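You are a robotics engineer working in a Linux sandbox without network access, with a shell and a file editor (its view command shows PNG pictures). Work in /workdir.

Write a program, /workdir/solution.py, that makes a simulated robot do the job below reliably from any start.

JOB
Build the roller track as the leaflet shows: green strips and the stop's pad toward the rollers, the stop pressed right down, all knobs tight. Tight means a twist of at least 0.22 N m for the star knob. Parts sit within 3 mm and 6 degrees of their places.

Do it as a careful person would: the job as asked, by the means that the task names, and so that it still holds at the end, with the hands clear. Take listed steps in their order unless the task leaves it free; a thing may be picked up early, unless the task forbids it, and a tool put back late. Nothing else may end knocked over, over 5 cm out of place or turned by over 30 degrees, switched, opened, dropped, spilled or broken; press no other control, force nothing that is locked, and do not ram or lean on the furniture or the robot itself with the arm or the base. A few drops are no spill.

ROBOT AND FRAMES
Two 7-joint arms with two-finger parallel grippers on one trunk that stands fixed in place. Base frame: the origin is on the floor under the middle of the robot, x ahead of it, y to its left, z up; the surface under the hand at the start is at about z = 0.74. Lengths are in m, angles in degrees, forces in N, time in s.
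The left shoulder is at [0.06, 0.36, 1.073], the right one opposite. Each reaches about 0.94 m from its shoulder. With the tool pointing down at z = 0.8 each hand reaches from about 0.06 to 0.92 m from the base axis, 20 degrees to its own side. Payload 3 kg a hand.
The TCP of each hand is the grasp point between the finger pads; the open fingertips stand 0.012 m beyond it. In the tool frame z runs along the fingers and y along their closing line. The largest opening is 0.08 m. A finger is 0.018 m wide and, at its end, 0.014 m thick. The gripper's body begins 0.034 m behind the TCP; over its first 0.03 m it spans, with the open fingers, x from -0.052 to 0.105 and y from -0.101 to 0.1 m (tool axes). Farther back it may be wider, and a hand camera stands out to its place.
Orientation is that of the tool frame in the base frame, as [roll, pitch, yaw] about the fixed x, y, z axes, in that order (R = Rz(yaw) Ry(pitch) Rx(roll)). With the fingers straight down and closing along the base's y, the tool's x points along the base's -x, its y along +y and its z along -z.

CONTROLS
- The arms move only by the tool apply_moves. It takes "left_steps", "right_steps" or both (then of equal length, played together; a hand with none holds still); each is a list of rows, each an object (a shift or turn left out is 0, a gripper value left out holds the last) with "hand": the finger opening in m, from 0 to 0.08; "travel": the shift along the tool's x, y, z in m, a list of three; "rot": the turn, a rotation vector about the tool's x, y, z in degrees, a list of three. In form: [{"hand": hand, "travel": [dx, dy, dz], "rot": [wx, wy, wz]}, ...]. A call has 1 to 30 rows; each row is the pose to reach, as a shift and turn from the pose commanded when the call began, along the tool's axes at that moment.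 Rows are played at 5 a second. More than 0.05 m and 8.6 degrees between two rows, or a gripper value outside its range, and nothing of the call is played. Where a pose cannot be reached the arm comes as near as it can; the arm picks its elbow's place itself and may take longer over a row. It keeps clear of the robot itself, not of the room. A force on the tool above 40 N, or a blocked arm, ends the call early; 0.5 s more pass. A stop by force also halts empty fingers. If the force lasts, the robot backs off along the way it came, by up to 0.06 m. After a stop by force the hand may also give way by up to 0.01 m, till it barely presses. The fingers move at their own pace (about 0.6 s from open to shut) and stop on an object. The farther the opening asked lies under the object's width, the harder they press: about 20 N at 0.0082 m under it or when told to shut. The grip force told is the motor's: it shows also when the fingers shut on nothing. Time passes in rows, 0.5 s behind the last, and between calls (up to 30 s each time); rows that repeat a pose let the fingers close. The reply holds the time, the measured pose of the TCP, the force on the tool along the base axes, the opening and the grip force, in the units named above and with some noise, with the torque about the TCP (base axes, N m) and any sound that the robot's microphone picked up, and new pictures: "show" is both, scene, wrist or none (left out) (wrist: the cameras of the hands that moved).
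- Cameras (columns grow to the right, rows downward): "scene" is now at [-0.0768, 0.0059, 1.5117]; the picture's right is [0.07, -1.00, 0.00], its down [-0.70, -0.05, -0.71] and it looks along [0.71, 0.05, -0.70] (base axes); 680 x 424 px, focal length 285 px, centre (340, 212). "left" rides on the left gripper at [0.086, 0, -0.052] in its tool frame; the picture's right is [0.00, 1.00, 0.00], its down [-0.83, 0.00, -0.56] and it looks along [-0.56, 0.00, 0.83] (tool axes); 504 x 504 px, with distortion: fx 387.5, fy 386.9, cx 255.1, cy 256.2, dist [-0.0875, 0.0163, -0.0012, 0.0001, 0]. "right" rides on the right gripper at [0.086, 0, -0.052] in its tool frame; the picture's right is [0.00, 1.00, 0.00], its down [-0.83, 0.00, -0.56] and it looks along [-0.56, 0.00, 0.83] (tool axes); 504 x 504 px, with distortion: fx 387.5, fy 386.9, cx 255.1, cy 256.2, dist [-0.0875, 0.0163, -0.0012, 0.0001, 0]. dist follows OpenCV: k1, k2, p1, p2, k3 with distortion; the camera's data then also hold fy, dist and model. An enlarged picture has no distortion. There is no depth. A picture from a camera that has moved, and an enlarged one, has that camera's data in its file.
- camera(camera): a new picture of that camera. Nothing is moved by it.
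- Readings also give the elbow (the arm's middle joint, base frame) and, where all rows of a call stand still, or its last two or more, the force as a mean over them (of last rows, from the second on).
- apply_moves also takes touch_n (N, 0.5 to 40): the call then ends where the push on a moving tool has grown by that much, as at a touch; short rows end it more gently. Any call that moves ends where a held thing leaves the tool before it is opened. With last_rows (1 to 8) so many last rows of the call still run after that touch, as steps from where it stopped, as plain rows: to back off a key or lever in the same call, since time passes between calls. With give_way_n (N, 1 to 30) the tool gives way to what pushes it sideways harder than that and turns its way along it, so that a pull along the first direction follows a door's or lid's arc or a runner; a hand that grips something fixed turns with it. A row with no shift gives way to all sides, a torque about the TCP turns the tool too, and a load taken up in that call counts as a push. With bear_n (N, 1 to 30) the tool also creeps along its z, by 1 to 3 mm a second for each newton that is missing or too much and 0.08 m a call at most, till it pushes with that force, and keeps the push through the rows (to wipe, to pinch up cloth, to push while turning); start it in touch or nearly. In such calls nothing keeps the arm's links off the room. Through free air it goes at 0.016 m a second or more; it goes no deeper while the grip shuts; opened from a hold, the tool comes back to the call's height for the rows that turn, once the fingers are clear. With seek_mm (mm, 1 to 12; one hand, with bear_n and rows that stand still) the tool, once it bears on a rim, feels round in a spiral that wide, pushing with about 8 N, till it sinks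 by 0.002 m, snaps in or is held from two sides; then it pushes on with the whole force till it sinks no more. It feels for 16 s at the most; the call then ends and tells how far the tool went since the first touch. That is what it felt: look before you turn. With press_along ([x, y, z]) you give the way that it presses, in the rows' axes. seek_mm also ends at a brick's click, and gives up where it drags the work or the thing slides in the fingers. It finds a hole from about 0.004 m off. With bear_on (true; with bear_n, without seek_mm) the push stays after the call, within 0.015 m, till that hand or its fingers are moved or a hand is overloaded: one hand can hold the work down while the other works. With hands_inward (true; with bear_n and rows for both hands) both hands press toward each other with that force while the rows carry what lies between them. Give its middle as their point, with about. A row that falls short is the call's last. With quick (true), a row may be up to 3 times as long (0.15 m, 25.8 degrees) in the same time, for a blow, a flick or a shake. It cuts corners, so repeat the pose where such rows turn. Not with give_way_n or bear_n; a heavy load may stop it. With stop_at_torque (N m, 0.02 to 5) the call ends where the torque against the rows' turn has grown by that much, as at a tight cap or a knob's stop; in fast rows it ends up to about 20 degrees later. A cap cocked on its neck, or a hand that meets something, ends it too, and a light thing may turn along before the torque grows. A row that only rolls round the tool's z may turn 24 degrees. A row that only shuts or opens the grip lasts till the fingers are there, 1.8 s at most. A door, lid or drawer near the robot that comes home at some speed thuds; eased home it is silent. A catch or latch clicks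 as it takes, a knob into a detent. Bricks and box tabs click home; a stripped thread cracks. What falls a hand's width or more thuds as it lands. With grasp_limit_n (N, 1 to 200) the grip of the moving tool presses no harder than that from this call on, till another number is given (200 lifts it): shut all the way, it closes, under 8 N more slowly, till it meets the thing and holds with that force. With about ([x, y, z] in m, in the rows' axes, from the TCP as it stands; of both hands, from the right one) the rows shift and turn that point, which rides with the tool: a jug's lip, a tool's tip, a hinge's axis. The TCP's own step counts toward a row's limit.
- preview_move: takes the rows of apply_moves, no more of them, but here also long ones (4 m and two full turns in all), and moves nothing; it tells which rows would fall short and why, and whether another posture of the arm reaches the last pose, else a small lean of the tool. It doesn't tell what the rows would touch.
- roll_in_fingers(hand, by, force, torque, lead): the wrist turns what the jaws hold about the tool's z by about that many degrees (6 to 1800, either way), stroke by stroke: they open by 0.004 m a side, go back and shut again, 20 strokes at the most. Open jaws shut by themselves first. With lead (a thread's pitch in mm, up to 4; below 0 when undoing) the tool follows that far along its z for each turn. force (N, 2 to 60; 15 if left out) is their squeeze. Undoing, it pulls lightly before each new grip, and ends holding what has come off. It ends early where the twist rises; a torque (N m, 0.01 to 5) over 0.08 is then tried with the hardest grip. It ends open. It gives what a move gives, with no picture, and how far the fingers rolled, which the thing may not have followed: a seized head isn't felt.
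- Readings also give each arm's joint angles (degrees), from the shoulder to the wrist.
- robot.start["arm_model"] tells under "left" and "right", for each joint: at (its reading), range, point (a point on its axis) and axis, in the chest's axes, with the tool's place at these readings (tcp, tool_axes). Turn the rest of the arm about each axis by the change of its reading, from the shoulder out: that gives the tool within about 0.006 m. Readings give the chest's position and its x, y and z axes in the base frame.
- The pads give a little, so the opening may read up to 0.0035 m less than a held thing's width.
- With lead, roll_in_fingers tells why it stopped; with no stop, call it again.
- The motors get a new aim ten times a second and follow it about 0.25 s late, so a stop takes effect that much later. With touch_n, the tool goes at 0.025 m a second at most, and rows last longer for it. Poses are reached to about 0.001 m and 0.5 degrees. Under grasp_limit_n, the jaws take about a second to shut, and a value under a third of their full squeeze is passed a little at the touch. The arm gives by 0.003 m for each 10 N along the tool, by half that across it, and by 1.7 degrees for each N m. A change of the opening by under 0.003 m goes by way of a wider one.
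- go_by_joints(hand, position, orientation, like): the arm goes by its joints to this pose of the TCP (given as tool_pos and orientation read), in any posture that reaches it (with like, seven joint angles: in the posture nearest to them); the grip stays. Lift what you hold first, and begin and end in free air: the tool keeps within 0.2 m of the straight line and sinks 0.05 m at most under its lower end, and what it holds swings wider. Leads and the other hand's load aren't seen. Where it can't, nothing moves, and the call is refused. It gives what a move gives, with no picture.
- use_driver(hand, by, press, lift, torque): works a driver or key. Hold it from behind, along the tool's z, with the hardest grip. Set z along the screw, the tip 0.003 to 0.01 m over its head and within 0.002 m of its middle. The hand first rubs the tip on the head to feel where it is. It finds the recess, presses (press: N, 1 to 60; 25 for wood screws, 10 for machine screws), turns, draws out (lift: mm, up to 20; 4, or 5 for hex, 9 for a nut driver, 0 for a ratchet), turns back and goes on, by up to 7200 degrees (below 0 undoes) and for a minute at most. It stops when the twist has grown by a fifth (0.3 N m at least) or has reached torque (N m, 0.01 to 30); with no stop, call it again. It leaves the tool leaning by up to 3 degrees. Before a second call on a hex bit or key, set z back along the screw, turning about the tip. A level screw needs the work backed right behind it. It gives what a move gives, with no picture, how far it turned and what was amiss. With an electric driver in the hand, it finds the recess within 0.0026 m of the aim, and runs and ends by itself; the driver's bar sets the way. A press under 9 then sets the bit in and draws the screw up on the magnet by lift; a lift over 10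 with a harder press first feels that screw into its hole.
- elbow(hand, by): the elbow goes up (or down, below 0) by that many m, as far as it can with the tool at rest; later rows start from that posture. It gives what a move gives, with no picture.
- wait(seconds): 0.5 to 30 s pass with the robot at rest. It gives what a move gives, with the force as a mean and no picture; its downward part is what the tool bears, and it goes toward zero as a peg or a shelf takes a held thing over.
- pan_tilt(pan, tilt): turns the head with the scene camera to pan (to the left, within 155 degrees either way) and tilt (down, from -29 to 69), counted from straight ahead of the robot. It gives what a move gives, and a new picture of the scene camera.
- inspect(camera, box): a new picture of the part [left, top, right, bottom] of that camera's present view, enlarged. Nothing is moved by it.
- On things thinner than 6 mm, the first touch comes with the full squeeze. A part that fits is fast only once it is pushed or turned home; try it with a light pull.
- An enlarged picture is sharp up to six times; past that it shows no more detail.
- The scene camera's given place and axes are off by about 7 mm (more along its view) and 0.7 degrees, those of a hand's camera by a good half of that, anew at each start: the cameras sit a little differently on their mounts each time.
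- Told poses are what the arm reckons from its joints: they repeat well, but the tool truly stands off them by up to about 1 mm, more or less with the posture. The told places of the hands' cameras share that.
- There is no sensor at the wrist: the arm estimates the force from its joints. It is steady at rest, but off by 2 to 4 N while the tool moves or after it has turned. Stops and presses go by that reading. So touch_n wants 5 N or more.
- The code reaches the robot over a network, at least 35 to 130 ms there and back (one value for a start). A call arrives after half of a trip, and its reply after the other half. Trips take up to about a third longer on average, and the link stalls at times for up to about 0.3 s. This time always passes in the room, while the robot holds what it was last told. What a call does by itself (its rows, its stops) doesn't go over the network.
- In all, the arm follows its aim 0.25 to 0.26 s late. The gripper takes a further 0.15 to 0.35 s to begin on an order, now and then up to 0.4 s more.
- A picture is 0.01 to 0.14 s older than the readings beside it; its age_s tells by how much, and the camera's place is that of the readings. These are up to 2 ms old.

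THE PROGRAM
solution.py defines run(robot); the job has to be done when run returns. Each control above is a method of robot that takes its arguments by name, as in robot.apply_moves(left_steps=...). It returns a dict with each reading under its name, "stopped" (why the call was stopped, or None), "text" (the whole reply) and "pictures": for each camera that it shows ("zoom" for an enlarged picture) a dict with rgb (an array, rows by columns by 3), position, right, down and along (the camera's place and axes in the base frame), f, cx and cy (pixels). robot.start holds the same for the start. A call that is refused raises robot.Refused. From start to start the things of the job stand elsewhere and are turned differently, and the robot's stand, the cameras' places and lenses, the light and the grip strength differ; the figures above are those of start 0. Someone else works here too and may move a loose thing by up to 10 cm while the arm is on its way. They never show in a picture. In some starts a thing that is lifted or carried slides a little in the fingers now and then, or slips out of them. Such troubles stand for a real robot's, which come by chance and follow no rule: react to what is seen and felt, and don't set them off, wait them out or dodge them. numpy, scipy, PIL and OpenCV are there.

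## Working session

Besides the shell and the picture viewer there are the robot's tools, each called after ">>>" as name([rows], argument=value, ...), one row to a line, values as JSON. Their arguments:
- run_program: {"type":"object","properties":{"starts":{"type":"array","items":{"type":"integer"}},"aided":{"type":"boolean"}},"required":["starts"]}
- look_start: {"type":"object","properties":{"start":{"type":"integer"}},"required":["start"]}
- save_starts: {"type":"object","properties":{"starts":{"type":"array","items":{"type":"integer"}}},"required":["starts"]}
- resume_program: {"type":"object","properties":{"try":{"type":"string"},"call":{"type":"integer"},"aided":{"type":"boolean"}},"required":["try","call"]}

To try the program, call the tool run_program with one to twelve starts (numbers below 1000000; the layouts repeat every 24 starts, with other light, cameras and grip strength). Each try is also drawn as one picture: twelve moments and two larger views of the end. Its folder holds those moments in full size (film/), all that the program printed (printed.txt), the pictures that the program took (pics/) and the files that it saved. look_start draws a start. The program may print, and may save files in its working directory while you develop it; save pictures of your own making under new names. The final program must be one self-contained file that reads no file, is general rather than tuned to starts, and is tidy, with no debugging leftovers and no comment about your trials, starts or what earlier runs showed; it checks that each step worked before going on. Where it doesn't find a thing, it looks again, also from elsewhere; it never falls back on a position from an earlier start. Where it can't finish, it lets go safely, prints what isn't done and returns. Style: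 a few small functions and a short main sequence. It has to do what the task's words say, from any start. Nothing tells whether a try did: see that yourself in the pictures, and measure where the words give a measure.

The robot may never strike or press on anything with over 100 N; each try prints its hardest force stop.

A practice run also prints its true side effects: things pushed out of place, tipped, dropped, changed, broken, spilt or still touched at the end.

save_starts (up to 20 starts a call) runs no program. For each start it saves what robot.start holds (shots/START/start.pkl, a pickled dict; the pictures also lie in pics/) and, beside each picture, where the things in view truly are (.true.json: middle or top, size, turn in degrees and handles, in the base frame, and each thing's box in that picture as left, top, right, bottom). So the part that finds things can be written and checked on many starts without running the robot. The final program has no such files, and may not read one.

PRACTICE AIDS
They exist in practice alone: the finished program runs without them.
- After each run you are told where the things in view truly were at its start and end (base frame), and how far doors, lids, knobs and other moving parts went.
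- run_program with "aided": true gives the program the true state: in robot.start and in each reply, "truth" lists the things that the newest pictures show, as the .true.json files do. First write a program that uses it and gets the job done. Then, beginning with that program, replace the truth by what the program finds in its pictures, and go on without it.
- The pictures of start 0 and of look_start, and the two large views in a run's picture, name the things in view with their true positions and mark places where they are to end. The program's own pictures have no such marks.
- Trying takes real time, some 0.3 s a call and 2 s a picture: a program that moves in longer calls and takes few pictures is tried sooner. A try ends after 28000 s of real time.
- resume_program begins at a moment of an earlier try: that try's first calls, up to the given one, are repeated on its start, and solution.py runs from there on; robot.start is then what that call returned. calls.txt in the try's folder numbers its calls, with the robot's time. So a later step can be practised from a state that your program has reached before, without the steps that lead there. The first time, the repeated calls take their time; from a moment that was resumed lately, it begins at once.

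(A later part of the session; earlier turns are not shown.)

```bash
cd /workdir; dev/lb '028*' 276 999 | cut -c1-130
```

```text
 #276 r 519.2 [-234.8 -353.8 200] -0.3 0.4 F [-1.2 -0.3 0] w 79.6 0
 #277 r 521.9 [-200.5 -399.7 260] -89.9 0.2 F [-4 0.2 -0.4] w 79.6 0.1
 #278 r 525.7 [-239.6 -352 272.2] -0.2 25.6 F [-2.4 -1.3 -1.4] w 79.6 0
 seen 0279_r rail [-235.8 -356.5 -0.5]-1:0.99
 #280 r 530.1 [-235.8 -352.8 61.4] -0.5 0.2 F [0.2 -1.1 0.6] w 43.6 0
 #281 r 532.4 [-235.7 -352.4 16.5] -0.5 0.2 F [-2 0.3 -0.3] w 43.6 0
  grasp 0282_r RAIL n2 d [0 -0.4 -0.1] [0 0 0] at [-235.8 -357 -0.6] [0 0 -0.5] q 0.96
 #283 r 533.9 [-235.7 -352.4 16.6] -0.6 0.2 F [-0.6 -0.6 0.6] w 27.4 33.4
 #284 l 536.2 [-78.8 237.8 260.8] 90.1 0.2 F [0.1 0.3 1.9] w 79.7 0
 #285 l 537.3 [-79.2 186.5 215.7] 90 0.3 F [-1.6 0.7 0.8] w 79.7 0.1
 #286 r 539.9 [-218.8 -189.9 89.7] -41.1 0.5 F [-1.8 2.2 -0.1] w 0 25.6 stopped in row 11 (right hand): the held thing left the to
TROUBLE 286 stopped in row 11 (right hand): the held thing left the tool; the commanded pose is now the measured one
 #287 l 540.9 [-79.1 186.9 215.6] 90 0.3 F [-1.1 0.6 0.3] w 79.7 0.1
 #288 l 542.2 [-79.4 187 275.3] 90 0.3 F [-0.4 0.3 0.8] w 79.7 0.2
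 #289 r 543.6 [-218.2 -193.1 88.8] -41.1 0.4 F [-1.3 -0.4 0.5] w 10.1 0
 #290 r 544.9 [-218.3 -193.1 149.3] -41.1 0.4 F [-0.7 1.2 -2.6] w 10.1 0
 #291 l 546.8 [-200.7 400.4 260.8] 89.9 0.4 F [0 -0.5 0.2] w 79.7 0.1
 #292 r 548.3 [-218.4 -193.3 199.4] -41.2 0.4 F [-1.3 0.9 -0.9] w 79.6 0
 #293 r 550.6 [-200.2 -400 259.5] -89.9 0.2 F [-4.5 1.7 -0.5] w 79.6 0.1
 #294 r 554.4 [-232.2 -268 253.7] -0.7 25.3 F [-2.1 1.7 -1] w 79.6 0.1
 seen 0295_r rail
 #296 r 567.5 [-227.6 -280.5 332.1] -89.9 24.9 F [-4.7 1.3 1.3] w 79.6 0.1
 seen 0297_r rail [-239.3 -328.3 12.6]-17:0.80 up[0 -1 0]
 #298 r 600.5 [-231.6 -316.3 252.2] -150.3 25.3 F [-7.4 -0.1 3] w 79.6 0
 seen 0299_r rail [-240.2 -328.2 12]-18:0.69 up[0 -1 0]
 #300 r 617.2 [-237.5 -318.3 62.2] -17.6 0.3 F [-1.9 1 -0.6] w 37.1 0.1
 #301 r 619.6 [-238 -318.6 16.4] -17.6 0.3 F [0.8 0.6 1] w 37.1 0.1
  grasp 0302_r RAIL n2 d [-0.4 -1.3 0.4] [0 0.1 -0.1] at [-240.6 -329.5 12.3] [-90.7 13.8 -14.1] q 0.98
 #303 r 621 [-238.1 -318.8 16.4] -17.6 0.3 F [0.1 -0.3 0.6] w 20 33.1
 #304 r 623.1 [-237.3 -318.7 42.3] -17.5 24.8 F [0.7 -1 -1.1] w 20 32.6
 #305 r 624.9 [-236.5 -318.5 22] -17.4 25.2 F [0.3 -0.1 -2] w 20 32.9
 #306 r 626.2 [-236.1 -317.7 23.8] -17.4 25.1 F [-1.6 5.3 4.3] w 29.2 0.1
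 #307 r 627.8 [-236.9 -318.7 81.5] -17.6 25.1 F [-2.1 0 0.4] w 29.9 0
 #308 r 633.5 [-230.2 -313.1 258.4] -150.2 25.2 F [-7.3 1.6 1.6] w 79.9 0
 seen 0309_r rail
 #310 r 644.7 [-237.4 -335.5 331.8] -89.7 25.3 F [-3.7 -0.2 -0.2] w 79.9 0.1
 seen 0311_r rail
 #312 r 676.5 [-246.3 -330.5 331.3] -150.3 25.1 F [-7.9 1.8 0.5] w 79.9 0
 seen 0313_r rail [-235.9 -321.6 12.4]-17:0.65 up[0 -1 0]
 #314 r 708.5 [-228.5 -308.8 252.8] -149.9 25 F [-6.6 1.3 1.1] w 79.9 0.1
 seen 0315_r rail [-236.8 -321.3 12.1]-17:0.72 up[0 -1 0]
 #316 r 725.2 [-234.1 -312.6 61.3] -16.4 0.4 F [-0.2 -0.1 -2] w 36.9 0.1
 #317 r 727.5 [-234.2 -312.6 16.4] -16.5 0.4 F [0.8 1.2 0.9] w 36.9 0
  grasp 0318_r RAIL n2 d [-0.4 -1.2 0.3] [0 0.1 -0.2] at [-237.2 -322.6 12.4] [-90.8 13 -13.5] q 0.98
 #319 r 729 [-234.3 -312.8 16.5] -16.5 0.3 F [0.3 0.1 1.3] w 20 33.5
 #320 r 731.1 [-233.7 -311.9 41.9] -16.7 25.4 F [-0.9 0.7 -0.8] w 20 32.7
 #321 r 732.9 [-233.9 -311.5 22.1] -16.6 25.4 F [-0.1 1.3 -1] w 20 33.5
 #322 r 734.2 [-233.4 -310.6 24] -16.6 25.3 F [1.6 1.2 5.5] w 29.2 0.1
 #323 r 735.5 [-233.6 -311.8 81] -16.6 25.4 F [1 -0.8 -0.3] w 29.9 0.1
 #324 r 741.3 [-228.5 -304.5 258.7] -150 25.3 F [-3.5 0.8 -0.2] w 79.9 0
 seen 0325_r rail
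 #326 r 751.7 [-235.7 -328.4 330.7] -90 25 F [-1.1 -0.6 -2.1] w 79.9 0
 seen 0327_r rail
 #328 r 784.3 [-245.3 -324 332.2] -150 24.9 F [-3.8 0.5 1.6] w 79.9 0
 seen 0329_r rail [-233.5 -314.3 12.1]-16:0.68 up[0 -1 0]
 #330 r 816.3 [-225.4 -302.5 250.9] -150 25.1 F [-5.9 0 -0.4] w 79.9 0
 seen 0331_r rail [-233 -314.6 12.5]-16:0.72 up[0 -1 0]
 #332 r 832.5 [-230.1 -305.5 62.2] -16.3 0.3 F [0.6 1.7 0.1] w 36.2 0
 #333 r 834.9 [-230.5 -305.6 16.3] -16.3 0.3 F [1.6 -2.2 -1] w 36.2 0
  grasp 0334_r RAIL n2 d [-0.4 -1.2 0.4] [0 0 -0.1] at [-233.3 -315.8 13] [-90.7 13.3 -12.6] q 1.00
 #335 r 836.3 [-230.5 -305.7 16.4] -16.4 0.3 F [1.8 -1.9 0.7] w 20 32.7
 #336 r 839.2 [-229.4 -303.9 43.6] -16.2 25.1 F [0 -2.7 -4.9] w 20 34
 #337 r 840.9 [-229.3 -303.6 22.1] -16.2 25.2 F [-1.5 -1 1] w 20 32.8
 #338 r 842.3 [-228.7 -303.2 23.9] -16.2 25.1 F [-0.6 2.2 6.2] w 29.5 0
 #339 r 843.8 [-229.9 -303.4 82.2] -16.3 25.2 F [-1.2 0 1.9] w 29.9 0.1
 #340 r 850.1 [-223.3 -299.3 259] -150.2 25.4 F [-6.3 1.3 3] w 79.9 0.1
 seen 0341_r rail [-229.3 -306.7 12.4]-15:0.72 up[0 -1 0]
 #342 r 863.8 [-227 -296.6 61.1] -15.1 0.2 F [1.6 -0.2 -0.5] w 36.2 0
 #343 r 866.1 [-226.4 -296.5 17.2] -15.1 0.2 F [-1.5 2.1 0.8] w 36.2 0.1
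  grasp 0344_r RAIL n2 d [-0.3 -1.1 0.9] [0 0 -0.1] at [-229.6 -307.8 13.2] [-90.8 12.3 -11.9] q 1.00
 #345 r 867.5 [-226.3 -296.6 17.3] -15.2 0.1 F [-1.6 0.7 2.6] w 20 32.8
 #346 r 869.7 [-227.1 -297.1 43.1] -15.3 24.9 F [-2.5 -0.8 -1] w 20 32.9
 #347 r 871.4 [-226.6 -297.2 22.9] -15.3 24.9 F [-0.3 1.1 -1.5] w 20 33.1
 #348 r 872.8 [-226.5 -297.3 24] -15.4 24.9 F [1.2 1.6 2.9] w 29.7 0.1
 #349 r 874.1 [-227.9 -297.3 83.6] -15.3 25 F [1.8 2.4 0.6] w 29.9 0.1
 #350 r 880.1 [-220.6 -291.4 259] -149.7 25.5 F [-4.9 2.5 1.7] w 79.7 0.2
 seen 0351_r rail [-227 -300.7 12.4]-15:0.72 up[0 -1 0]
 #352 r 894.5 [-223.9 -290.4 61.2] -15.1 0.4 F [1.3 2.3 -0.9] w 36.4 0.1
 #353 r 896.8 [-223.5 -290.3 16.6] -15.1 0.4 F [-0.4 1.5 1.3] w 36.4 0.1
  grasp 0354_r RAIL n2 d [-0.3 -1.2 0.8] [0 0 -0.1] at [-227.4 -301.9 13.2] [-90.7 12 -11.7] q 1.00
 #355 r 898.2 [-223.6 -290.6 16.7] -15.1 0.3 F [-0.3 1 3.6] w 20 33.2
 #356 r 900.4 [-225.2 -291 44.5] -14.7 25 F [-0.8 -0.4 -0.1] w 20 32.9
 #357 r 902.1 [-224.7 -290.7 23] -14.7 25 F [1.2 -0.1 -1.8] w 20 33
 #358 r 903.3 [-224.1 -290.9 23.8] -14.7 25.1 F [-0.7 0.2 1.4] w 29.9 0
 #359 r 904.6 [-225 -291.1 82.9] -14.8 25.1 F [0.7 -1.1 -1.1] w 29.9 0.1
 #360 r 910.4 [-219.6 -285.4 259.7] -150 25.2 F [-5.3 -0.9 1.3] w 79.7 0.1
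 seen 0361_r rail
 #362 r 920.9 [-226.9 -308.2 331.4] -89.8 25.2 F [-3.5 0.9 0.3] w 79.7 0
 seen 0363_r rail [-226.8 -293.3 12.6]-15:0.71 up[0 -1 0]
 #364 r 953.9 [-219.7 -280.3 253.1] -150.1 25 F [-5.9 0.3 2.1] w 79.7 0.1
 seen 0365_r rail [-226.4 -293.4 12.2]-15:0.70 up[0 -1 0]
 #366 r 970.1 [-224.5 -283.6 60.9] -14.6 0.2 F [1.2 1.3 -1.3] w 36.2 0.1
 #367 r 972.4 [-224.5 -284.3 16.4] -14.6 0.3 F [-0.2 0.3 0.4] w 36.2 0.1
  grasp 0368_r RAIL n2 d [-0.3 -1 0.3] [0 0.1 -0.1] at [-226.7 -294.4 12.5] [-90.6 11.6 -11.5] q 1.00
 #369 r 973.8 [-224.5 -284.1 16.5] -14.6 0.4 F [0.7 -0.3 2.3] w 20 33.3
 #370 r 976 [-224 -283.7 43.3] -14.6 24.8 F [-2.2 -1.4 -0.5] w 20 33.1
 #371 r 977.7 [-224.7 -283.1 23.1] -14.6 24.8 F [1 1 -3.8] w 20 33.3
 #372 r 979.1 [-224.5 -283.9 24] -14.6 24.8 F [1.7 -0.1 2.5] w 30.1 0.5
 #373 r 980.4 [-224.4 -283.2 83.4] -14.6 24.9 F [1.9 0.5 1.3] w 29.9 0.1
TROUBLE 373 the rail stays lying badly
 #374 l 981.4 [-200.2 400.2 260.2] 89.9 0.3 F [-0.3 -0.1 2.5] w 79.7 0
 #375 l 982.7 [-199.8 400.2 320.2] 89.9 0.3 F [-3.1 -1.6 1] w 79.7 0.1
 #376 r 983.6 [-224.3 -283.2 83.4] -14.6 24.8 F [1.5 0.4 0.5] w 33.8 0.1
 #377 r 985.2 [-224.6 -283.3 143.3] -14.6 25 F [-0.2 -1 -1] w 33.8 0.1
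 #378 l 986.1 [-199.6 400.2 259.9] 89.9 0.3 F [-2.1 0.4 1.2] w 79.7 0
 #379 r 987.6 [-224.7 -283.4 199.9] -14.7 25 F [-1.3 1.5 -1.3] w 79.9 0
 #380 r 990.4 [-200.2 -400.7 260.1] -90.1 0.1 F [-1.4 0.5 -0.1] w 79.9 0.1
 #381 r 993.4 [-219 -277.2 259.4] -149.6 25.1 F [-6.3 1.4 -0.8] w 79.9 0
 seen 0382_r rail
 #383 r 1003 [-226.2 -299.9 332.1] -89.8 25.1 F [-0.8 0.4 -1.7] w 79.9 0.2
 seen 0384_r rail
 #385 r 1034.8 [-234.5 -295.7 331.4] -150 25.2 F [-3 0.5 1.1] w 79.9 0
 seen 0386_r rail [-223.9 -286.8 12.1]-13:0.68 up[0 -1 0]
 #387 r 1066.8 [-217 -274.2 252.2] -150.2 24.9 F [-4.6 0.8 1.3] w 79.9 0.1
 seen 0388_r rail [-224 -287.2 11.9]-13:0.67 up[0 -1 0]
 #389 r 1082.2 [-221.7 -277.3 61.4] -13 0.4 F [1.9 0.9 -0.7] w 36.4 0.1
 #390 r 1084.6 [-221.7 -277.5 16.9] -13 0.3 F [-0.8 -0.3 -0.1] w 36.4 0.1
  grasp 0391_r RAIL n2 d [-0.3 -1.2 0.6] [0 0 -0.1] at [-224.3 -288.4 12.6] [-90.6 10.6 -10.3] q 1.00
 #392 r 1086 [-221.9 -277.6 16.7] -13.1 0.3 F [-1.2 -0.1 -0.2] w 20 33.2
 #393 r 1088.2 [-221.8 -277.5 43.2] -13 24.9 F [-0.9 -0.8 -2.1] w 20 33
 #394 r 1089.9 [-221.4 -277.1 23.3] -13 24.9 F [-0.4 -1.1 -2.5] w 20 32.7
 #395 r 1091.2 [-221.1 -277.2 23.9] -13 24.8 F [0.4 1.5 1.6] w 30.1 0.5
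 #396 r 1092.6 [-222.4 -276.9 83.3] -13.2 24.9 F [-0.8 -0.1 -0.6] w 29.9 0
 #397 r 1098.3 [-215.2 -271.3 259.3] -149.6 25.1 F [-6.5 3 2.2] w 79.7 0
 seen 0398_r rail
 #399 r 1110.2 [-223.1 -294.2 331.4] -90 24.9 F [-3.4 1.3 -1.1] w 79.7 0.1
 seen 0400_r rail [-222.4 -280.1 13.4]-13:0.73 up[0 -1 0]
 #401 r 1143.2 [-215.3 -268.6 253.3] -150.3 25.3 F [-6.3 2.1 1.9] w 79.7 0.1
 seen 0402_r rail [-221.9 -280.1 12.3]-13:0.65 up[0 -1 0]
 #403 r 1155.5 [-219.6 -269.9 61.6] -12.8 0.3 F [1.4 0.6 -1.4] w 36.7 0.1
 #404 r 1157.8 [-220.4 -270 15.8] -12.8 0.3 F [-2.1 -1.1 0.4] w 36.7 0
  grasp 0405_r RAIL n2 d [-0.3 -1.4 0.3] [0 0.1 -0.1] at [-222.2 -281.5 12.6] [-90.8 10 -10.4] q 1.00
 #406 r 1159.2 [-220.4 -270.1 15.9] -12.9 0.3 F [-2 -1.3 0.5] w 20 33.2
 #407 r 1161.4 [-219.1 -270.6 43.6] -12.7 24.7 F [-1.5 -0.2 0.5] w 20 33.1
 #408 r 1163.1 [-219 -270.2 21.7] -12.7 24.7 F [-0.5 -0.8 -4.1] w 20 33.1
 #409 r 1164.5 [-218.5 -269.5 23.6] -12.6 24.6 F [-0.3 2.6 2.7] w 29.3 0
 #410 r 1166 [-219.4 -270.4 81.7] -12.7 24.7 F [0.7 -0.7 -1.4] w 29.9 0.1
 #411 r 1172 [-213 -264.3 259.4] -150.1 25.2 F [-5.7 -0.6 -0.8] w 79.6 0.1
 seen 0412_r rail
 #413 r 1180.3 [-219.5 -287.6 331.7] -89.9 24.9 F [-3.2 0.7 -3.6] w 79.6 0.1
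 seen 0414_r rail
 #415 r 1212.2 [-228.7 -283.4 332.1] -150.3 25.1 F [-6 1 0.8] w 79.6 0
 seen 0416_r rail [-218.2 -273.5 12.8]-12:0.71 up[0 -1 0]
 #417 r 1244.2 [-211 -260.3 252.5] -149.8 25.1 F [-5.3 1.1 0.9] w 79.6 0
 seen 0418_r rail [-218.6 -273.8 12.4]-12:0.76 up[0 -1 0]
 #419 r 1258.8 [-216.9 -264.3 61.6] -11.7 0.2 F [0.4 0 -2.1] w 36.2 0.1
 #420 r 1261.2 [-216.3 -264.1 16.6] -11.7 0.2 F [-0.6 0.9 -0.8] w 36.2 0.1
  grasp 0421_r RAIL n2 d [-0.2 -1 0.6] [0 0 -0.1] at [-218.8 -274.8 12.9] [-90.5 9.2 -9.3] q 1.00
 #422 r 1262.6 [-216.3 -264.2 16.6] -11.7 0.2 F [-0.5 -0.2 -0.4] w 20 33.3
 #423 r 1264.7 [-217.1 -264.2 43.5] -11.4 25.1 F [0.2 -0.5 -2.2] w 20 32.6
 #424 r 1266.5 [-216.4 -264.1 23.7] -11.4 25.1 F [-1.3 -0.2 -1.1] w 20 33
 #425 r 1267.8 [-216.1 -264.5 24.2] -11.4 25.1 F [1.3 0.7 2.2] w 30.1 0.1
 #426 r 1269.3 [-216.9 -264 83] -11.4 25.1 F [0.7 0.8 -0.3] w 29.9 0.1
 #427 r 1275.1 [-211.1 -258.7 261.2] -150.1 25.2 F [-6.5 0.1 1.7] w 79.9 0
 seen 0428_r rail
 #429 r 1285.8 [-218.2 -281.8 331.8] -90 24.8 F [-2.1 1.2 -1.5] w 79.9 0
 seen 0430_r rail [-217.6 -266.8 13.4]-12:0.68 up[0 -1 0]
 #431 r 1318.8 [-210.4 -254.7 252.6] -150.3 25.3 F [-5.8 0.2 0.2] w 79.9 0.1
 seen 0432_r rail
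 #433 r 1328.6 [-226.1 -276.4 332.1] -149.9 24.9 F [-6.3 2.8 0.4] w 79.9 0
 seen 0434_r rail [-216.8 -266.7 12.6]-12:0.70 up[0 -1 0]
 #435 r 1360.6 [-211.1 -255.2 252.1] -149.9 25.1 F [-7.5 0.7 1.7] w 79.9 0
 seen 0436_r rail
 #437 r 1370.9 [-89.7 -349.8 331.9] -89.7 25.1 F [-3.1 0.8 -0.1] w 79.9 0
 seen 0438_r rail
 #439 r 1380.6 [-169.4 -263.7 331.4] -159.9 24.9 F [-8.1 1.1 -0.3] w 79.9 0
 seen 0440_r rail
 #441 r 1390.9 [-0.6 -7 328] -10 25.2 F [-2 -0.7 -2.4] w 79.9 0
 seen 0442_r rail
 #443 r 1423 [-90.1 -350.7 332] -90 24.9 F [-3.2 0.9 -2.1] w 79.9 0
 seen 0444_r rail
 #445 r 1455.5 [-168.9 -263.7 331.6] -160.1 25.1 F [-5.9 -0.1 0.7] w 79.9 0
 seen 0446_r rail [-217.7 -267 11.6]-12:0.81 up[0 -1 0]
 #447 r 1487.6 [-211.3 -253.6 252.8] -149.9 25.2 F [-6.9 0.5 0.9] w 79.9 0
 seen 0448_r rail
 #449 r 1497.3 [-178.4 -50.1 327] -150.1 25 F [-5.4 2.3 -0.8] w 79.9 0.1
 seen 0450_r rail
 #451 r 1530.2 [-90.4 -490.1 332] -89.7 25.2 F [-3.5 0.1 -0.1] w 79.9 0
 seen 0452_r rail
 #453 l 1561.2 [-200 400.2 260.2] 89.9 0.3 F [-1 0.6 1.4] w 79.7 0
 #454 l 1562.5 [-199.9 400.3 320.4] 89.9 0.3 F [-1.5 -1 0.8] w 79.7 0
 #455 r 1563.5 [-90.2 -489.7 331.9] -89.8 25.2 F [-3 1.8 -0.9] w 79.9 0.1
 #456 r 1564.8 [-90.2 -489.7 392.2] -89.8 25.2 F [-2.2 0.3 -2.6] w 79.9 0
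 #457 l 1565.8 [-200.2 400.4 260.3] 89.9 0.3 F [-0.9 0.8 2.1] w 79.7 0.1
 #458 r 1567.5 [-200.2 -400 260] -90.3 0.4 F [-2.2 0.8 -1.1] w 79.9 0.1
 #459 r 1569.2 [-90.3 -349.9 331.7] -90 24.9 F [-2.4 0.8 0.4] w 79.9 0
 seen 0460_r rail
 #461 r 1577.1 [-168.6 -262.9 331.3] -160.1 25.1 F [-6.2 1.2 0.3] w 79.9 0
 seen 0462_r rail
 #463 r 1588.7 [-0.5 -7.2 328.6] -10.1 25 F [-1.5 1 -2.3] w 79.9 0.3
 seen 0464_r rail
 #465 r 1620.8 [-90.3 -350.3 331.6] -90 25 F [-3.7 0.6 -1.4] w 79.9 0
 seen 0466_r rail
 #467 r 1653.3 [-169.5 -263.5 332.1] -160.1 24.8 F [-6.4 1.5 0.3] w 79.9 0.1
 seen 0468_r rail [-217 -266.4 12]-12:0.78 up[0 -1 0]
 #469 r 1685.3 [-210.5 -253.7 252.6] -150.1 25.6 F [-6.5 1.5 1.2] w 79.9 0
 seen 0470_r rail
 #471 r 1696.7 [-178.5 -49.8 328.5] -150.3 25 F [-5.7 0.8 0.2] w 79.9 0.1
 seen 0472_r rail [-216.2 -264.7 19.4]-12:0.54 up[0 -1 -0.1]
 #473 r 1729.9 [-208.8 -252.9 257.8] -149.8 25.2 F [-7 0.5 0.9] w 79.9 0
 seen 0474_r rail [-217.5 -265.7 11.4]-12:0.69 up[0 -1 0.1]
 #475 r 1746.5 [-215.4 -254.7 60.8] -12 0.4 F [0.2 1.6 -1.8] w 37.6 0
 #476 r 1748.8 [-215.4 -255.2 17] -12.1 0.4 F [0 -2 0.6] w 37.6 0.1
  grasp 0477_r RAIL n2 d [-0.4 -1.6 0.9] [0 0 -0.1] at [-217.8 -267.3 12.3] [-85.3 9 -9.9] q 1.00
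 #478 r 1750.3 [-215.4 -255.3 17.1] -12.1 0.4 F [0.2 -1 1] w 20 33.5
 #479 r 1752.8 [-215.9 -255.6 43.7] -11.7 24.7 F [-0.6 -0.5 -0.6] w 20 33.3
 #480 r 1754.5 [-215.2 -255.9 23] -11.7 24.7 F [-0.1 -0.4 -1.3] w 20 33.1
 #481 r 1755.9 [-215.1 -255.8 23.9] -11.7 24.6 F [0.5 -1.2 1.1] w 29.9 0.1
 #482 r 1757.2 [-216.1 -255.7 82.8] -11.7 24.7 F [-0.6 -2 -1.1] w 29.9 0.1
 #483 r 1763 [-209.2 -250.6 259.6] -150.2 25.3 F [-6.3 -0.4 0.2] w 79.7 0.1
 seen 0484_r rail
 #485 r 1775 [-216.3 -273 331.5] -89.9 24.8 F [-2.7 -0.4 -1.6] w 79.7 0.1
 seen 0486_r rail [-216.3 -259 12.7]-12:0.73 up[0 -1 0]
 #487 r 1807.9 [-209.2 -246.8 252.7] -150.4 25.4 F [-5.6 -1.1 1] w 79.7 0.2
 seen 0488_r rail [-215.9 -258.9 11.8]-12:0.74 up[0 -1 0]
 #489 r 1822.4 [-214.6 -248.9 61.4] -11.8 0.5 F [0.5 -0.8 -0.5] w 36.7 0
 #490 r 1824.7 [-214.6 -248.7 16.6] -11.8 0.5 F [0 0.9 -1.2] w 36.7 0.1
  grasp 0491_r RAIL n2 d [-0.3 -1.3 0.6] [0 0.1 -0.1] at [-216.2 -260.2 12.4] [-90.7 9.3 -9.6] q 1.00
 #492 r 1826.2 [-214.8 -248.8 16.6] -11.9 0.5 F [0.7 0.2 0.8] w 20 33
 #493 r 1828.7 [-213.9 -249.1 42.8] -12 25 F [-1.6 -1.9 -1] w 20 32.8
 #494 r 1830.5 [-213.8 -249.6 21.9] -12 24.9 F [1.2 0.8 -2.1] w 20 32.9
 #495 r 1831.8 [-213.5 -247.5 23.6] -11.9 24.9 F [0.2 4.8 3.7] w 29.2 0
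 #496 r 1833.2 [-213.8 -249.3 81.2] -12 24.9 F [1.8 1.8 -2.1] w 29.9 0.1
 #497 r 1839.1 [-207.3 -243.6 258.5] -149.9 25 F [-4.5 1.3 -0.9] w 79.9 0
 seen 0498_r rail
 #499 r 1848.2 [-214.2 -267.2 332] -89.7 25 F [-0.8 2.2 -3.6] w 79.9 0
 seen 0500_r rail [-214.1 -252 12.9]-13:0.77 up[0 -1 0]
 #501 r 1881.2 [-206.8 -239.6 252.3] -150.3 25.2 F [-6.2 2 0.1] w 79.9 0.1
 seen 0502_r rail
 #503 r 1892.7 [-223.2 -262.2 332] -150.1 24.7 F [-5.5 2.2 0.8] w 79.9 0
 seen 0504_r rail [-213.1 -252.8 12.4]-13:0.74 up[0 -1 0]
 #505 r 1924.9 [-206.2 -240.5 251.8] -149.8 25.3 F [-5.2 3.1 -0.7] w 79.9 0.1
 seen 0506_r rail [-214.8 -251.5 12]-13:0.79 up[0 -1 0]
 #507 r 1938.8 [-212.8 -242.3 61.8] -13.3 0.2 F [1.8 1.5 -2] w 36.5 0
 #508 r 1941.2 [-212.7 -242.2 15.9] -13.4 0.2 F [0.2 -0.5 -0.8] w 36.5 0.1
  grasp 0509_r RAIL n2 d [-0.4 -1.6 0.2] [0 0.1 -0.1] at [-215.2 -253.1 12.3] [-90.9 10.2 -10.7] q 1.00
 #510 r 1942.6 [-212.7 -242.3 16] -13.3 0.2 F [-1.1 1 0.1] w 20 33
 #511 r 1945.2 [-212.6 -241.6 43] -13.2 24.7 F [-0.1 -1.5 -0.8] w 20 33.3
 #512 r 1946.9 [-212.5 -241.3 21.9] -13.2 24.7 F [-0.7 2.4 -0.6] w 20 32.8
 #513 r 1948.1 [-212.2 -239.6 23.8] -13 25.1 F [-1.5 6.3 4.5] w 29 0
 #514 r 1949.4 [-212.7 -241.5 80.4] -13.1 25.1 F [-0.7 1 -0.8] w 29.9 0
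 #515 r 1955.4 [-206.7 -235.4 259.3] -149.9 25.3 F [-6.3 2.7 -0.2] w 79.7 0.1
 seen 0516_r rail
 #517 r 1965.9 [-214.3 -258.9 332.2] -89.9 25 F [-3 2 -2.7] w 79.7 0.2
 seen 0518_r rail
 #519 r 1997.8 [-222.9 -253.1 331.9] -150 25 F [-7.9 1.9 0.1] w 79.7 0
 seen 0520_r rail [-211.1 -244.2 11.9]-13:0.78 up[0 -1 0]
 #521 r 2029.8 [-204.2 -232.5 251.8] -150 25 F [-6.7 3.8 1] w 79.7 0.1
 seen 0522_r rail
 #523 r 2040.9 [-89.4 -350.5 332.5] -89.9 24.8 F [-1.7 2.3 -2] w 79.7 0.1
 seen 0524_r rail
 #525 r 2049.3 [-169 -263.9 332.3] -160.2 24.7 F [-6.6 3.2 -0.2] w 79.7 0
 seen 0526_r rail
 #527 r 2063 [-0.8 -6.9 328.8] -9.9 24.8 F [-2.5 2.1 -2] w 79.7 0.1
 seen 0528_r rail
 #529 r 2095.1 [-90.4 -350 332.5] -90.2 25 F [-2.3 2.4 -1.6] w 79.7 0.1
 seen 0530_r rail
 #531 r 2127.6 [-169.2 -264 332.1] -160.1 25.1 F [-7.6 2.2 1.1] w 79.7 0
 seen 0532_r rail
 #533 r 2159.3 [-177.9 -50.2 328] -150 25 F [-6.7 2.5 0.3] w 79.7 0
 seen 0534_r rail [-214.6 -240.5 20.2]-13:0.57 up[0 -1 -0.1]
 #535 r 2192.3 [-208.4 -228.9 259.5] -150 25 F [-6.5 2.9 0.1] w 79.7 0
 seen 0536_r rail
 #537 r 2203.7 [-90.2 -490.7 332.3] -90.2 24.8 F [-3.6 3.1 -2.6] w 79.7 0
 seen 0538_r rail
 #539 l 2234.7 [-200.1 400.4 260.1] 89.9 0.3 F [-1.9 1.3 0.9] w 79.7 0.1
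 #540 l 2236.1 [-200.2 400 319.8] 89.9 0.3 F [-0.9 1.7 1.3] w 79.7 0
 #541 r 2237 [-89.8 -490.2 332.1] -90.2 24.9 F [-3.4 2 -1.5] w 79.7 0.1
 #542 r 2238.3 [-90.1 -490 392.2] -90.2 24.8 F [-2.2 4.1 -2.2] w 79.7 0.1
 #543 l 2239.3 [-199.6 399.8 260.3] 89.8 0.3 F [-1.6 1.1 2.4] w 79.7 0.1
 #544 r 2241.1 [-199.5 -399.8 259.6] -90 0.2 F [-2.9 1.4 -1.5] w 79.7 0.1
END 544 09:39:53
```

```bash
cd /workdir && ls && wc -l src/*.py && cat src/a_geom.py src/b_shapes.py
```

```text
dev
old
pics
runs
shots
solution.py
src
start0
tmp
   80 src/a_geom.py
  133 src/b_shapes.py
  178 src/c_vision.py
  109 src/d_hand.py
  228 src/e_skills.py
  247 src/f_steps.py
  105 src/z_debug.py
 1080 total
"""Build the roller track: six rollers, the end stop, two guide rails and four star knobs.

Parts are found by fitting models of their edges to the pictures of the hand cameras.
Poses are 4 x 4 matrices in the axes of the track's frame: the origin on the table between the four studs,
x away from the robot, y to its left. Lengths are in mm, angles in degrees.
"""
from collections import namedtuple
from contextlib import suppress

import cv2
import numpy as np
from numpy.linalg import inv, norm
from scipy.spatial import ConvexHull
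from scipy.spatial.transform import Rotation


class Trouble(Exception):
    """A step did not work."""


def check(condition, complaint):
    if not condition:
        raise Trouble(complaint)


# ---------------------------------------------------------------- poses

def pose(shift=(0, 0, 0), turn=(0, 0, 0)):
    """Pose from a position and a rotation vector."""
    T = np.eye(4)
    T[:3, :3], T[:3, 3] = Rotation.from_rotvec(turn, degrees=True).as_matrix(), shift
    return T


def at(x=0, y=0, z=0, yaw=0):
    return pose((x, y, z), (0, 0, yaw))


def spot(T):
    return T[:3, 3].copy()


def turn_of(T):
    return Rotation.from_matrix(T[:3, :3]).as_rotvec(degrees=True)


def yaw_of(T):
    return np.degrees(np.arctan2(T[1, 0], T[0, 0]))


def lean_of(T):
    return np.degrees(np.arcsin(T[2, 0]))


def turned(T, yaw):
    """T turned about the vertical through its origin."""
    return at(*spot(T), yaw) @ at(*-spot(T)) @ T


def between(T, other, share):
    return pose(spot(T) + share * spot(other - T), share * turn_of(other @ inv(T))) @ pose(turn=turn_of(T))


def wrap(angle, period=360):
    return (angle + period / 2) % period - period / 2


def apply(T, points):
    return np.asarray(points) @ T[:3, :3].T + T[:3, 3]


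def unit(v):
    return v / np.maximum(norm(v, axis=-1, keepdims=True), 1e-12)


def grip(point=(0, 0, 0), yaw=0, lean=0):
    """Tool pose: the camera on the side that yaw names, the fingers leaning out that way."""
    return at(*point, yaw) @ pose(turn=(0, -lean, 0)) @ pose(turn=(180, 0, 0))


# ---------------------------------------------------------------- models of the parts

def circle(radius, x=0, y=0, corners=24):
    angle = np.linspace(0, 2 * np.pi, corners, endpoint=False)
    return np.c_[x + radius * np.cos(angle), y + radius * np.sin(angle)]


def oblong(x0, x1, y0, y1):
    return [(x0, y0), (x1, y0), (x1, y1), (x0, y1)]


def bevelled(x, y, bevel):
    half = np.array([(x, y - bevel), (x - bevel, y), (bevel - x, y), (-x, y - bevel)])
    return np.r_[half, -half]


def solid(*levels, axis=2):
    """Corners of a solid whose outlines, given with their heights, are stacked along an axis."""
    return np.array([np.roll(np.c_[outline, np.full(len(outline), height)], axis + 1, axis=1)
                     for outline, height in levels], float)


def prism(outline, low, high, axis=2):
    return solid((outline, low), (outline, high), axis=axis)


class Shape:
    """A few solids, with points every step along their edges, and the rims of holes in their top or bottom."""

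    def __init__(self, step, *solids, holes=()):
        self.hulls = [np.unique(ConvexHull(s.reshape(-1, 3)).equations.round(5), axis=0) for s in solids]
        edges = [((x + radius * c, radius * s, z), (-s, c, 0), (0, 0, up), (0, 0, up / 2), 0)
                 for x, z, radius, up in holes for c, s in circle(1, corners=16)]
        for number, s in enumerate(solids):
            beside = np.roll(s, -1, 1)
            walls = unit(np.cross(beside[1:] - s[:-1], s[1:] - beside[:-1]))
            lid = np.broadcast_to(unit(np.cross(s[0], beside[0]).sum(0)), s[:1].shape)
            faces = np.concatenate([-lid, walls, lid])
            for group in (s, beside, faces[:-1], faces[1:]), (s[:-1], s[1:], walls, np.roll(walls, 1, 1)):
                for a, b, face, other in np.stack(group, 2).reshape(-1, 4, 3):
                    for point in np.linspace(a, b, int(norm(b - a) / step) + 3)[1:-1]:
                        edges.append((point, unit(b - a), face, other, number))
        points, _, face, other, _ = edges = [np.array(column) for column in zip(*edges)]
        seam = sum(self.depth(points + a * face + b * other) > 0 for a in (-0.2, 0.2) for b in (-0.2, 0.2)) == 2
        self.points, *self.directions, self.owner = [column[~seam] for column in edges]
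        self.middle = (points.min(0) + points.max(0)) / 2

    def add(self, shape, T):
        """Take in another shape that stands at T."""
        self.points = np.r_[self.points, apply(T, shape.points)]
        self.directions = [np.r_[own, new @ T[:3, :3].T] for own, new in zip(self.directions, shape.directions)]
        self.owner = np.r_[self.owner, shape.owner + len(self.hulls)]
        self.hulls += [hull @ inv(T) for hull in shape.hulls]

    def depth(self, points):
        """How deep points lie inside; below 0 for those outside."""
        return -np.min([(points @ hull[:, :3].T + hull[:, 3]).max(1) for hull in self.hulls], 0)

    def hides(self, eye, points, owner=-1):
        """Which points lie behind one of the solids, their own apart."""
        hidden = np.zeros(len(points), bool)
        for number, hull in enumerate(self.hulls):
            out, rate = points @ hull[:, :3].T + hull[:, 3] + 0.2, (eye - points) @ hull[:, :3].T + 1e-9
            enters, leaves = np.where(rate < 0, -out / rate, 0).max(1), np.where(rate > 0, -out / rate, 1).min(1)
            hidden |= (enters.clip(0) < leaves) & (owner != number)
        return hidden

    def edges(self, eye):
        """Points and directions of the outline and the sharp edges that show from eye."""
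        sight, (along, face, other) = unit(eye - self.points), self.directions
        front, also = (face * sight).sum(1) > 0, (other * sight).sum(1) > 0
        sharp = (face * other).sum(1) < 0.85
        shown = np.flatnonzero(((front != also) | front & sharp) & (abs((sight * along).sum(1)) < 0.95))
        shown = shown[~self.hides(eye, self.points[shown], self.owner[shown])]
        return self.points[shown], along[shown]

    def bottom(self, T):
        return apply(T, self.points)[:, 2].min()

    def rests(self, levels, *turns):
        """Poses in which the shape may lie on these levels with its middle over the origin: upright first, then turned."""
        centred = [pose(turn=turn) @ pose(-self.middle) for turn in ((0, 0, 0), *turns)]
        return [at(z=level - self.bottom(T)) @ T for level in levels for T in centred]


def frame_shape():
    solids = [prism(oblong(-66, 66, -205.5, -176), 10, 36)] + [prism(oblong(-108, 108, y, y + 36), 0, 8) for y in (-201, 126)]
    for x in -90, 66:
        solids.append(prism(oblong(x, x + 24, -205.5, 168), 8, 36))
        for y in range(-168, 169, 56):
            tooth = np.array([(-23.4, 36), (23.4, 36), (23.4, 46.4), (21.2, 50), (-21.2, 50), (-23.4, 46.4)]) + (y, 0)
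            tooth[:, 0] = np.where(tooth[:, 0] < -168, -205.5, np.minimum(tooth[:, 0], 168))
            solids.append(prism(tooth, x, x + 24, axis=0))
    for x, y, top in [(x, y, 80) for x in (-79, 79) for y in (-112, 112)] + [(-35, -190, 52), (35, -190, 52)]:
        solids.append(solid(*[(circle(radius, x, y, 12), z) for radius, z in ((3.8, 36), (3.8, top - 2), (3, top))]))
    return Shape(6, *solids)


def star(radius):
    return circle(radius + 1.4 * np.cos(np.arange(72) * np.pi / 6), corners=72)


TRACK = frame_shape()
FINGER = Shape(99, solid((oblong(-13, 13, -1, 32), -40), (oblong(-10.5, 10.5, -1.5, 17), 13)))
GRIPPER = Shape(12, solid((oblong(-32, 32, -104, 104), -70), (oblong(-22, 22, -103, 103), -36)),
                prism(oblong(-52, 105, -30, 30), -70, -39), solid((oblong(-10, 10, -54, 54), -36), (oblong(-10, 10, -38, 38), 12)))
ROLLER = Shape(4, prism(circle(15, corners=36), -59.8, 59.8, 0), prism(circle(12.9), -64.2, 64.2, 0),
               prism(circle(3.9, corners=16), -77.8, 77.8, 0))
STOP = Shape(3, prism(bevelled(55, 12.1, 2), 0, 52), prism(oblong(-44.3, 44.3, 12, 19.6), 27.6, 48.7),
             holes=[(-35, 51, 4.1, 1), (35, 51, 4.1, 1)])
RAIL = Shape(4, prism(bevelled(156, 11, 2), 0, 20), prism([(155, 11), (146.3, 16.7), (-146.3, 16.7), (-155, 11)], 5, 19.4),
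             holes=[(-112, 18.8, 4.4, 1), (112, 18.8, 4.4, 1)])
KNOB = Shape(99, solid((star(13.9), 8), (star(15.65), 9.7), (star(15.65), 19.7), (star(13.9), 22)), prism(circle(9), 0, 8),
             holes=[(0, 21.9, 5.3, 1), (0, 0, 4.6, -1)])


def row(half, y, z):
    return np.linspace((-half, y, z), (half, y, z), 15)


# sight: from how far the camera sees all of it; sure: the quality of fit that proves it; rests: how it may lie, as laid out first;
# marks: coloured points of its solids; tilts: of the hand, to turn it over; spare: the place for that, if not where it lies
Part = namedtuple("Part", "name shape sight sure rests yaws marks tilts spare", defaults=((), None))
LEANS = [(0, lean, 0) for lean in (0, -28, 27, 52, 62)]
STEEL_ROLLER = Part("steel roller", ROLLER, 230, 0.42, ROLLER.rests((3, 13, 25, 38), (0, 14, 0), (0, -14, 0)),
                    range(-88, 90, 4), {"grey": row(50, 0, 0)})
BRAKE_ROLLER = STEEL_ROLLER._replace(name="red roller", marks={"red": row(50, 0, 0)})
END_STOP = Part("stop", STOP, 200, 0.5, STOP.rests((0, 20, 52), (90, 0, 0), (-75, 0, 0), (0, 90, 0), (0, -90, 0)),
                range(-180, 180, 5), {"yellow": row(25, 0, 45)}, LEANS, at(-79, 0, 50, -90))
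GUIDE_RAIL = Part("rail", RAIL, 330, 0.6, RAIL.rests((0, 55), (-48, 0, 0), (-90, 0, 0), (90, 0, 0), (0, 9, 0), (0, -9, 0)),
                  range(-180, 180, 2), {"grey": row(100, 0, 17), "green": row(140, 14.5, 17)}, [(roll, 0, 0) for roll in (0, 25, -25, 50, -50)])
STAR_KNOB = Part("knob", KNOB, 170, 0.4, KNOB.rests((0, 46, 70), (180, 0, 0), (90, 0, 0), (55, 0, 0)),
                 range(-180, 180, 15), {}, LEANS, at(-180))
```

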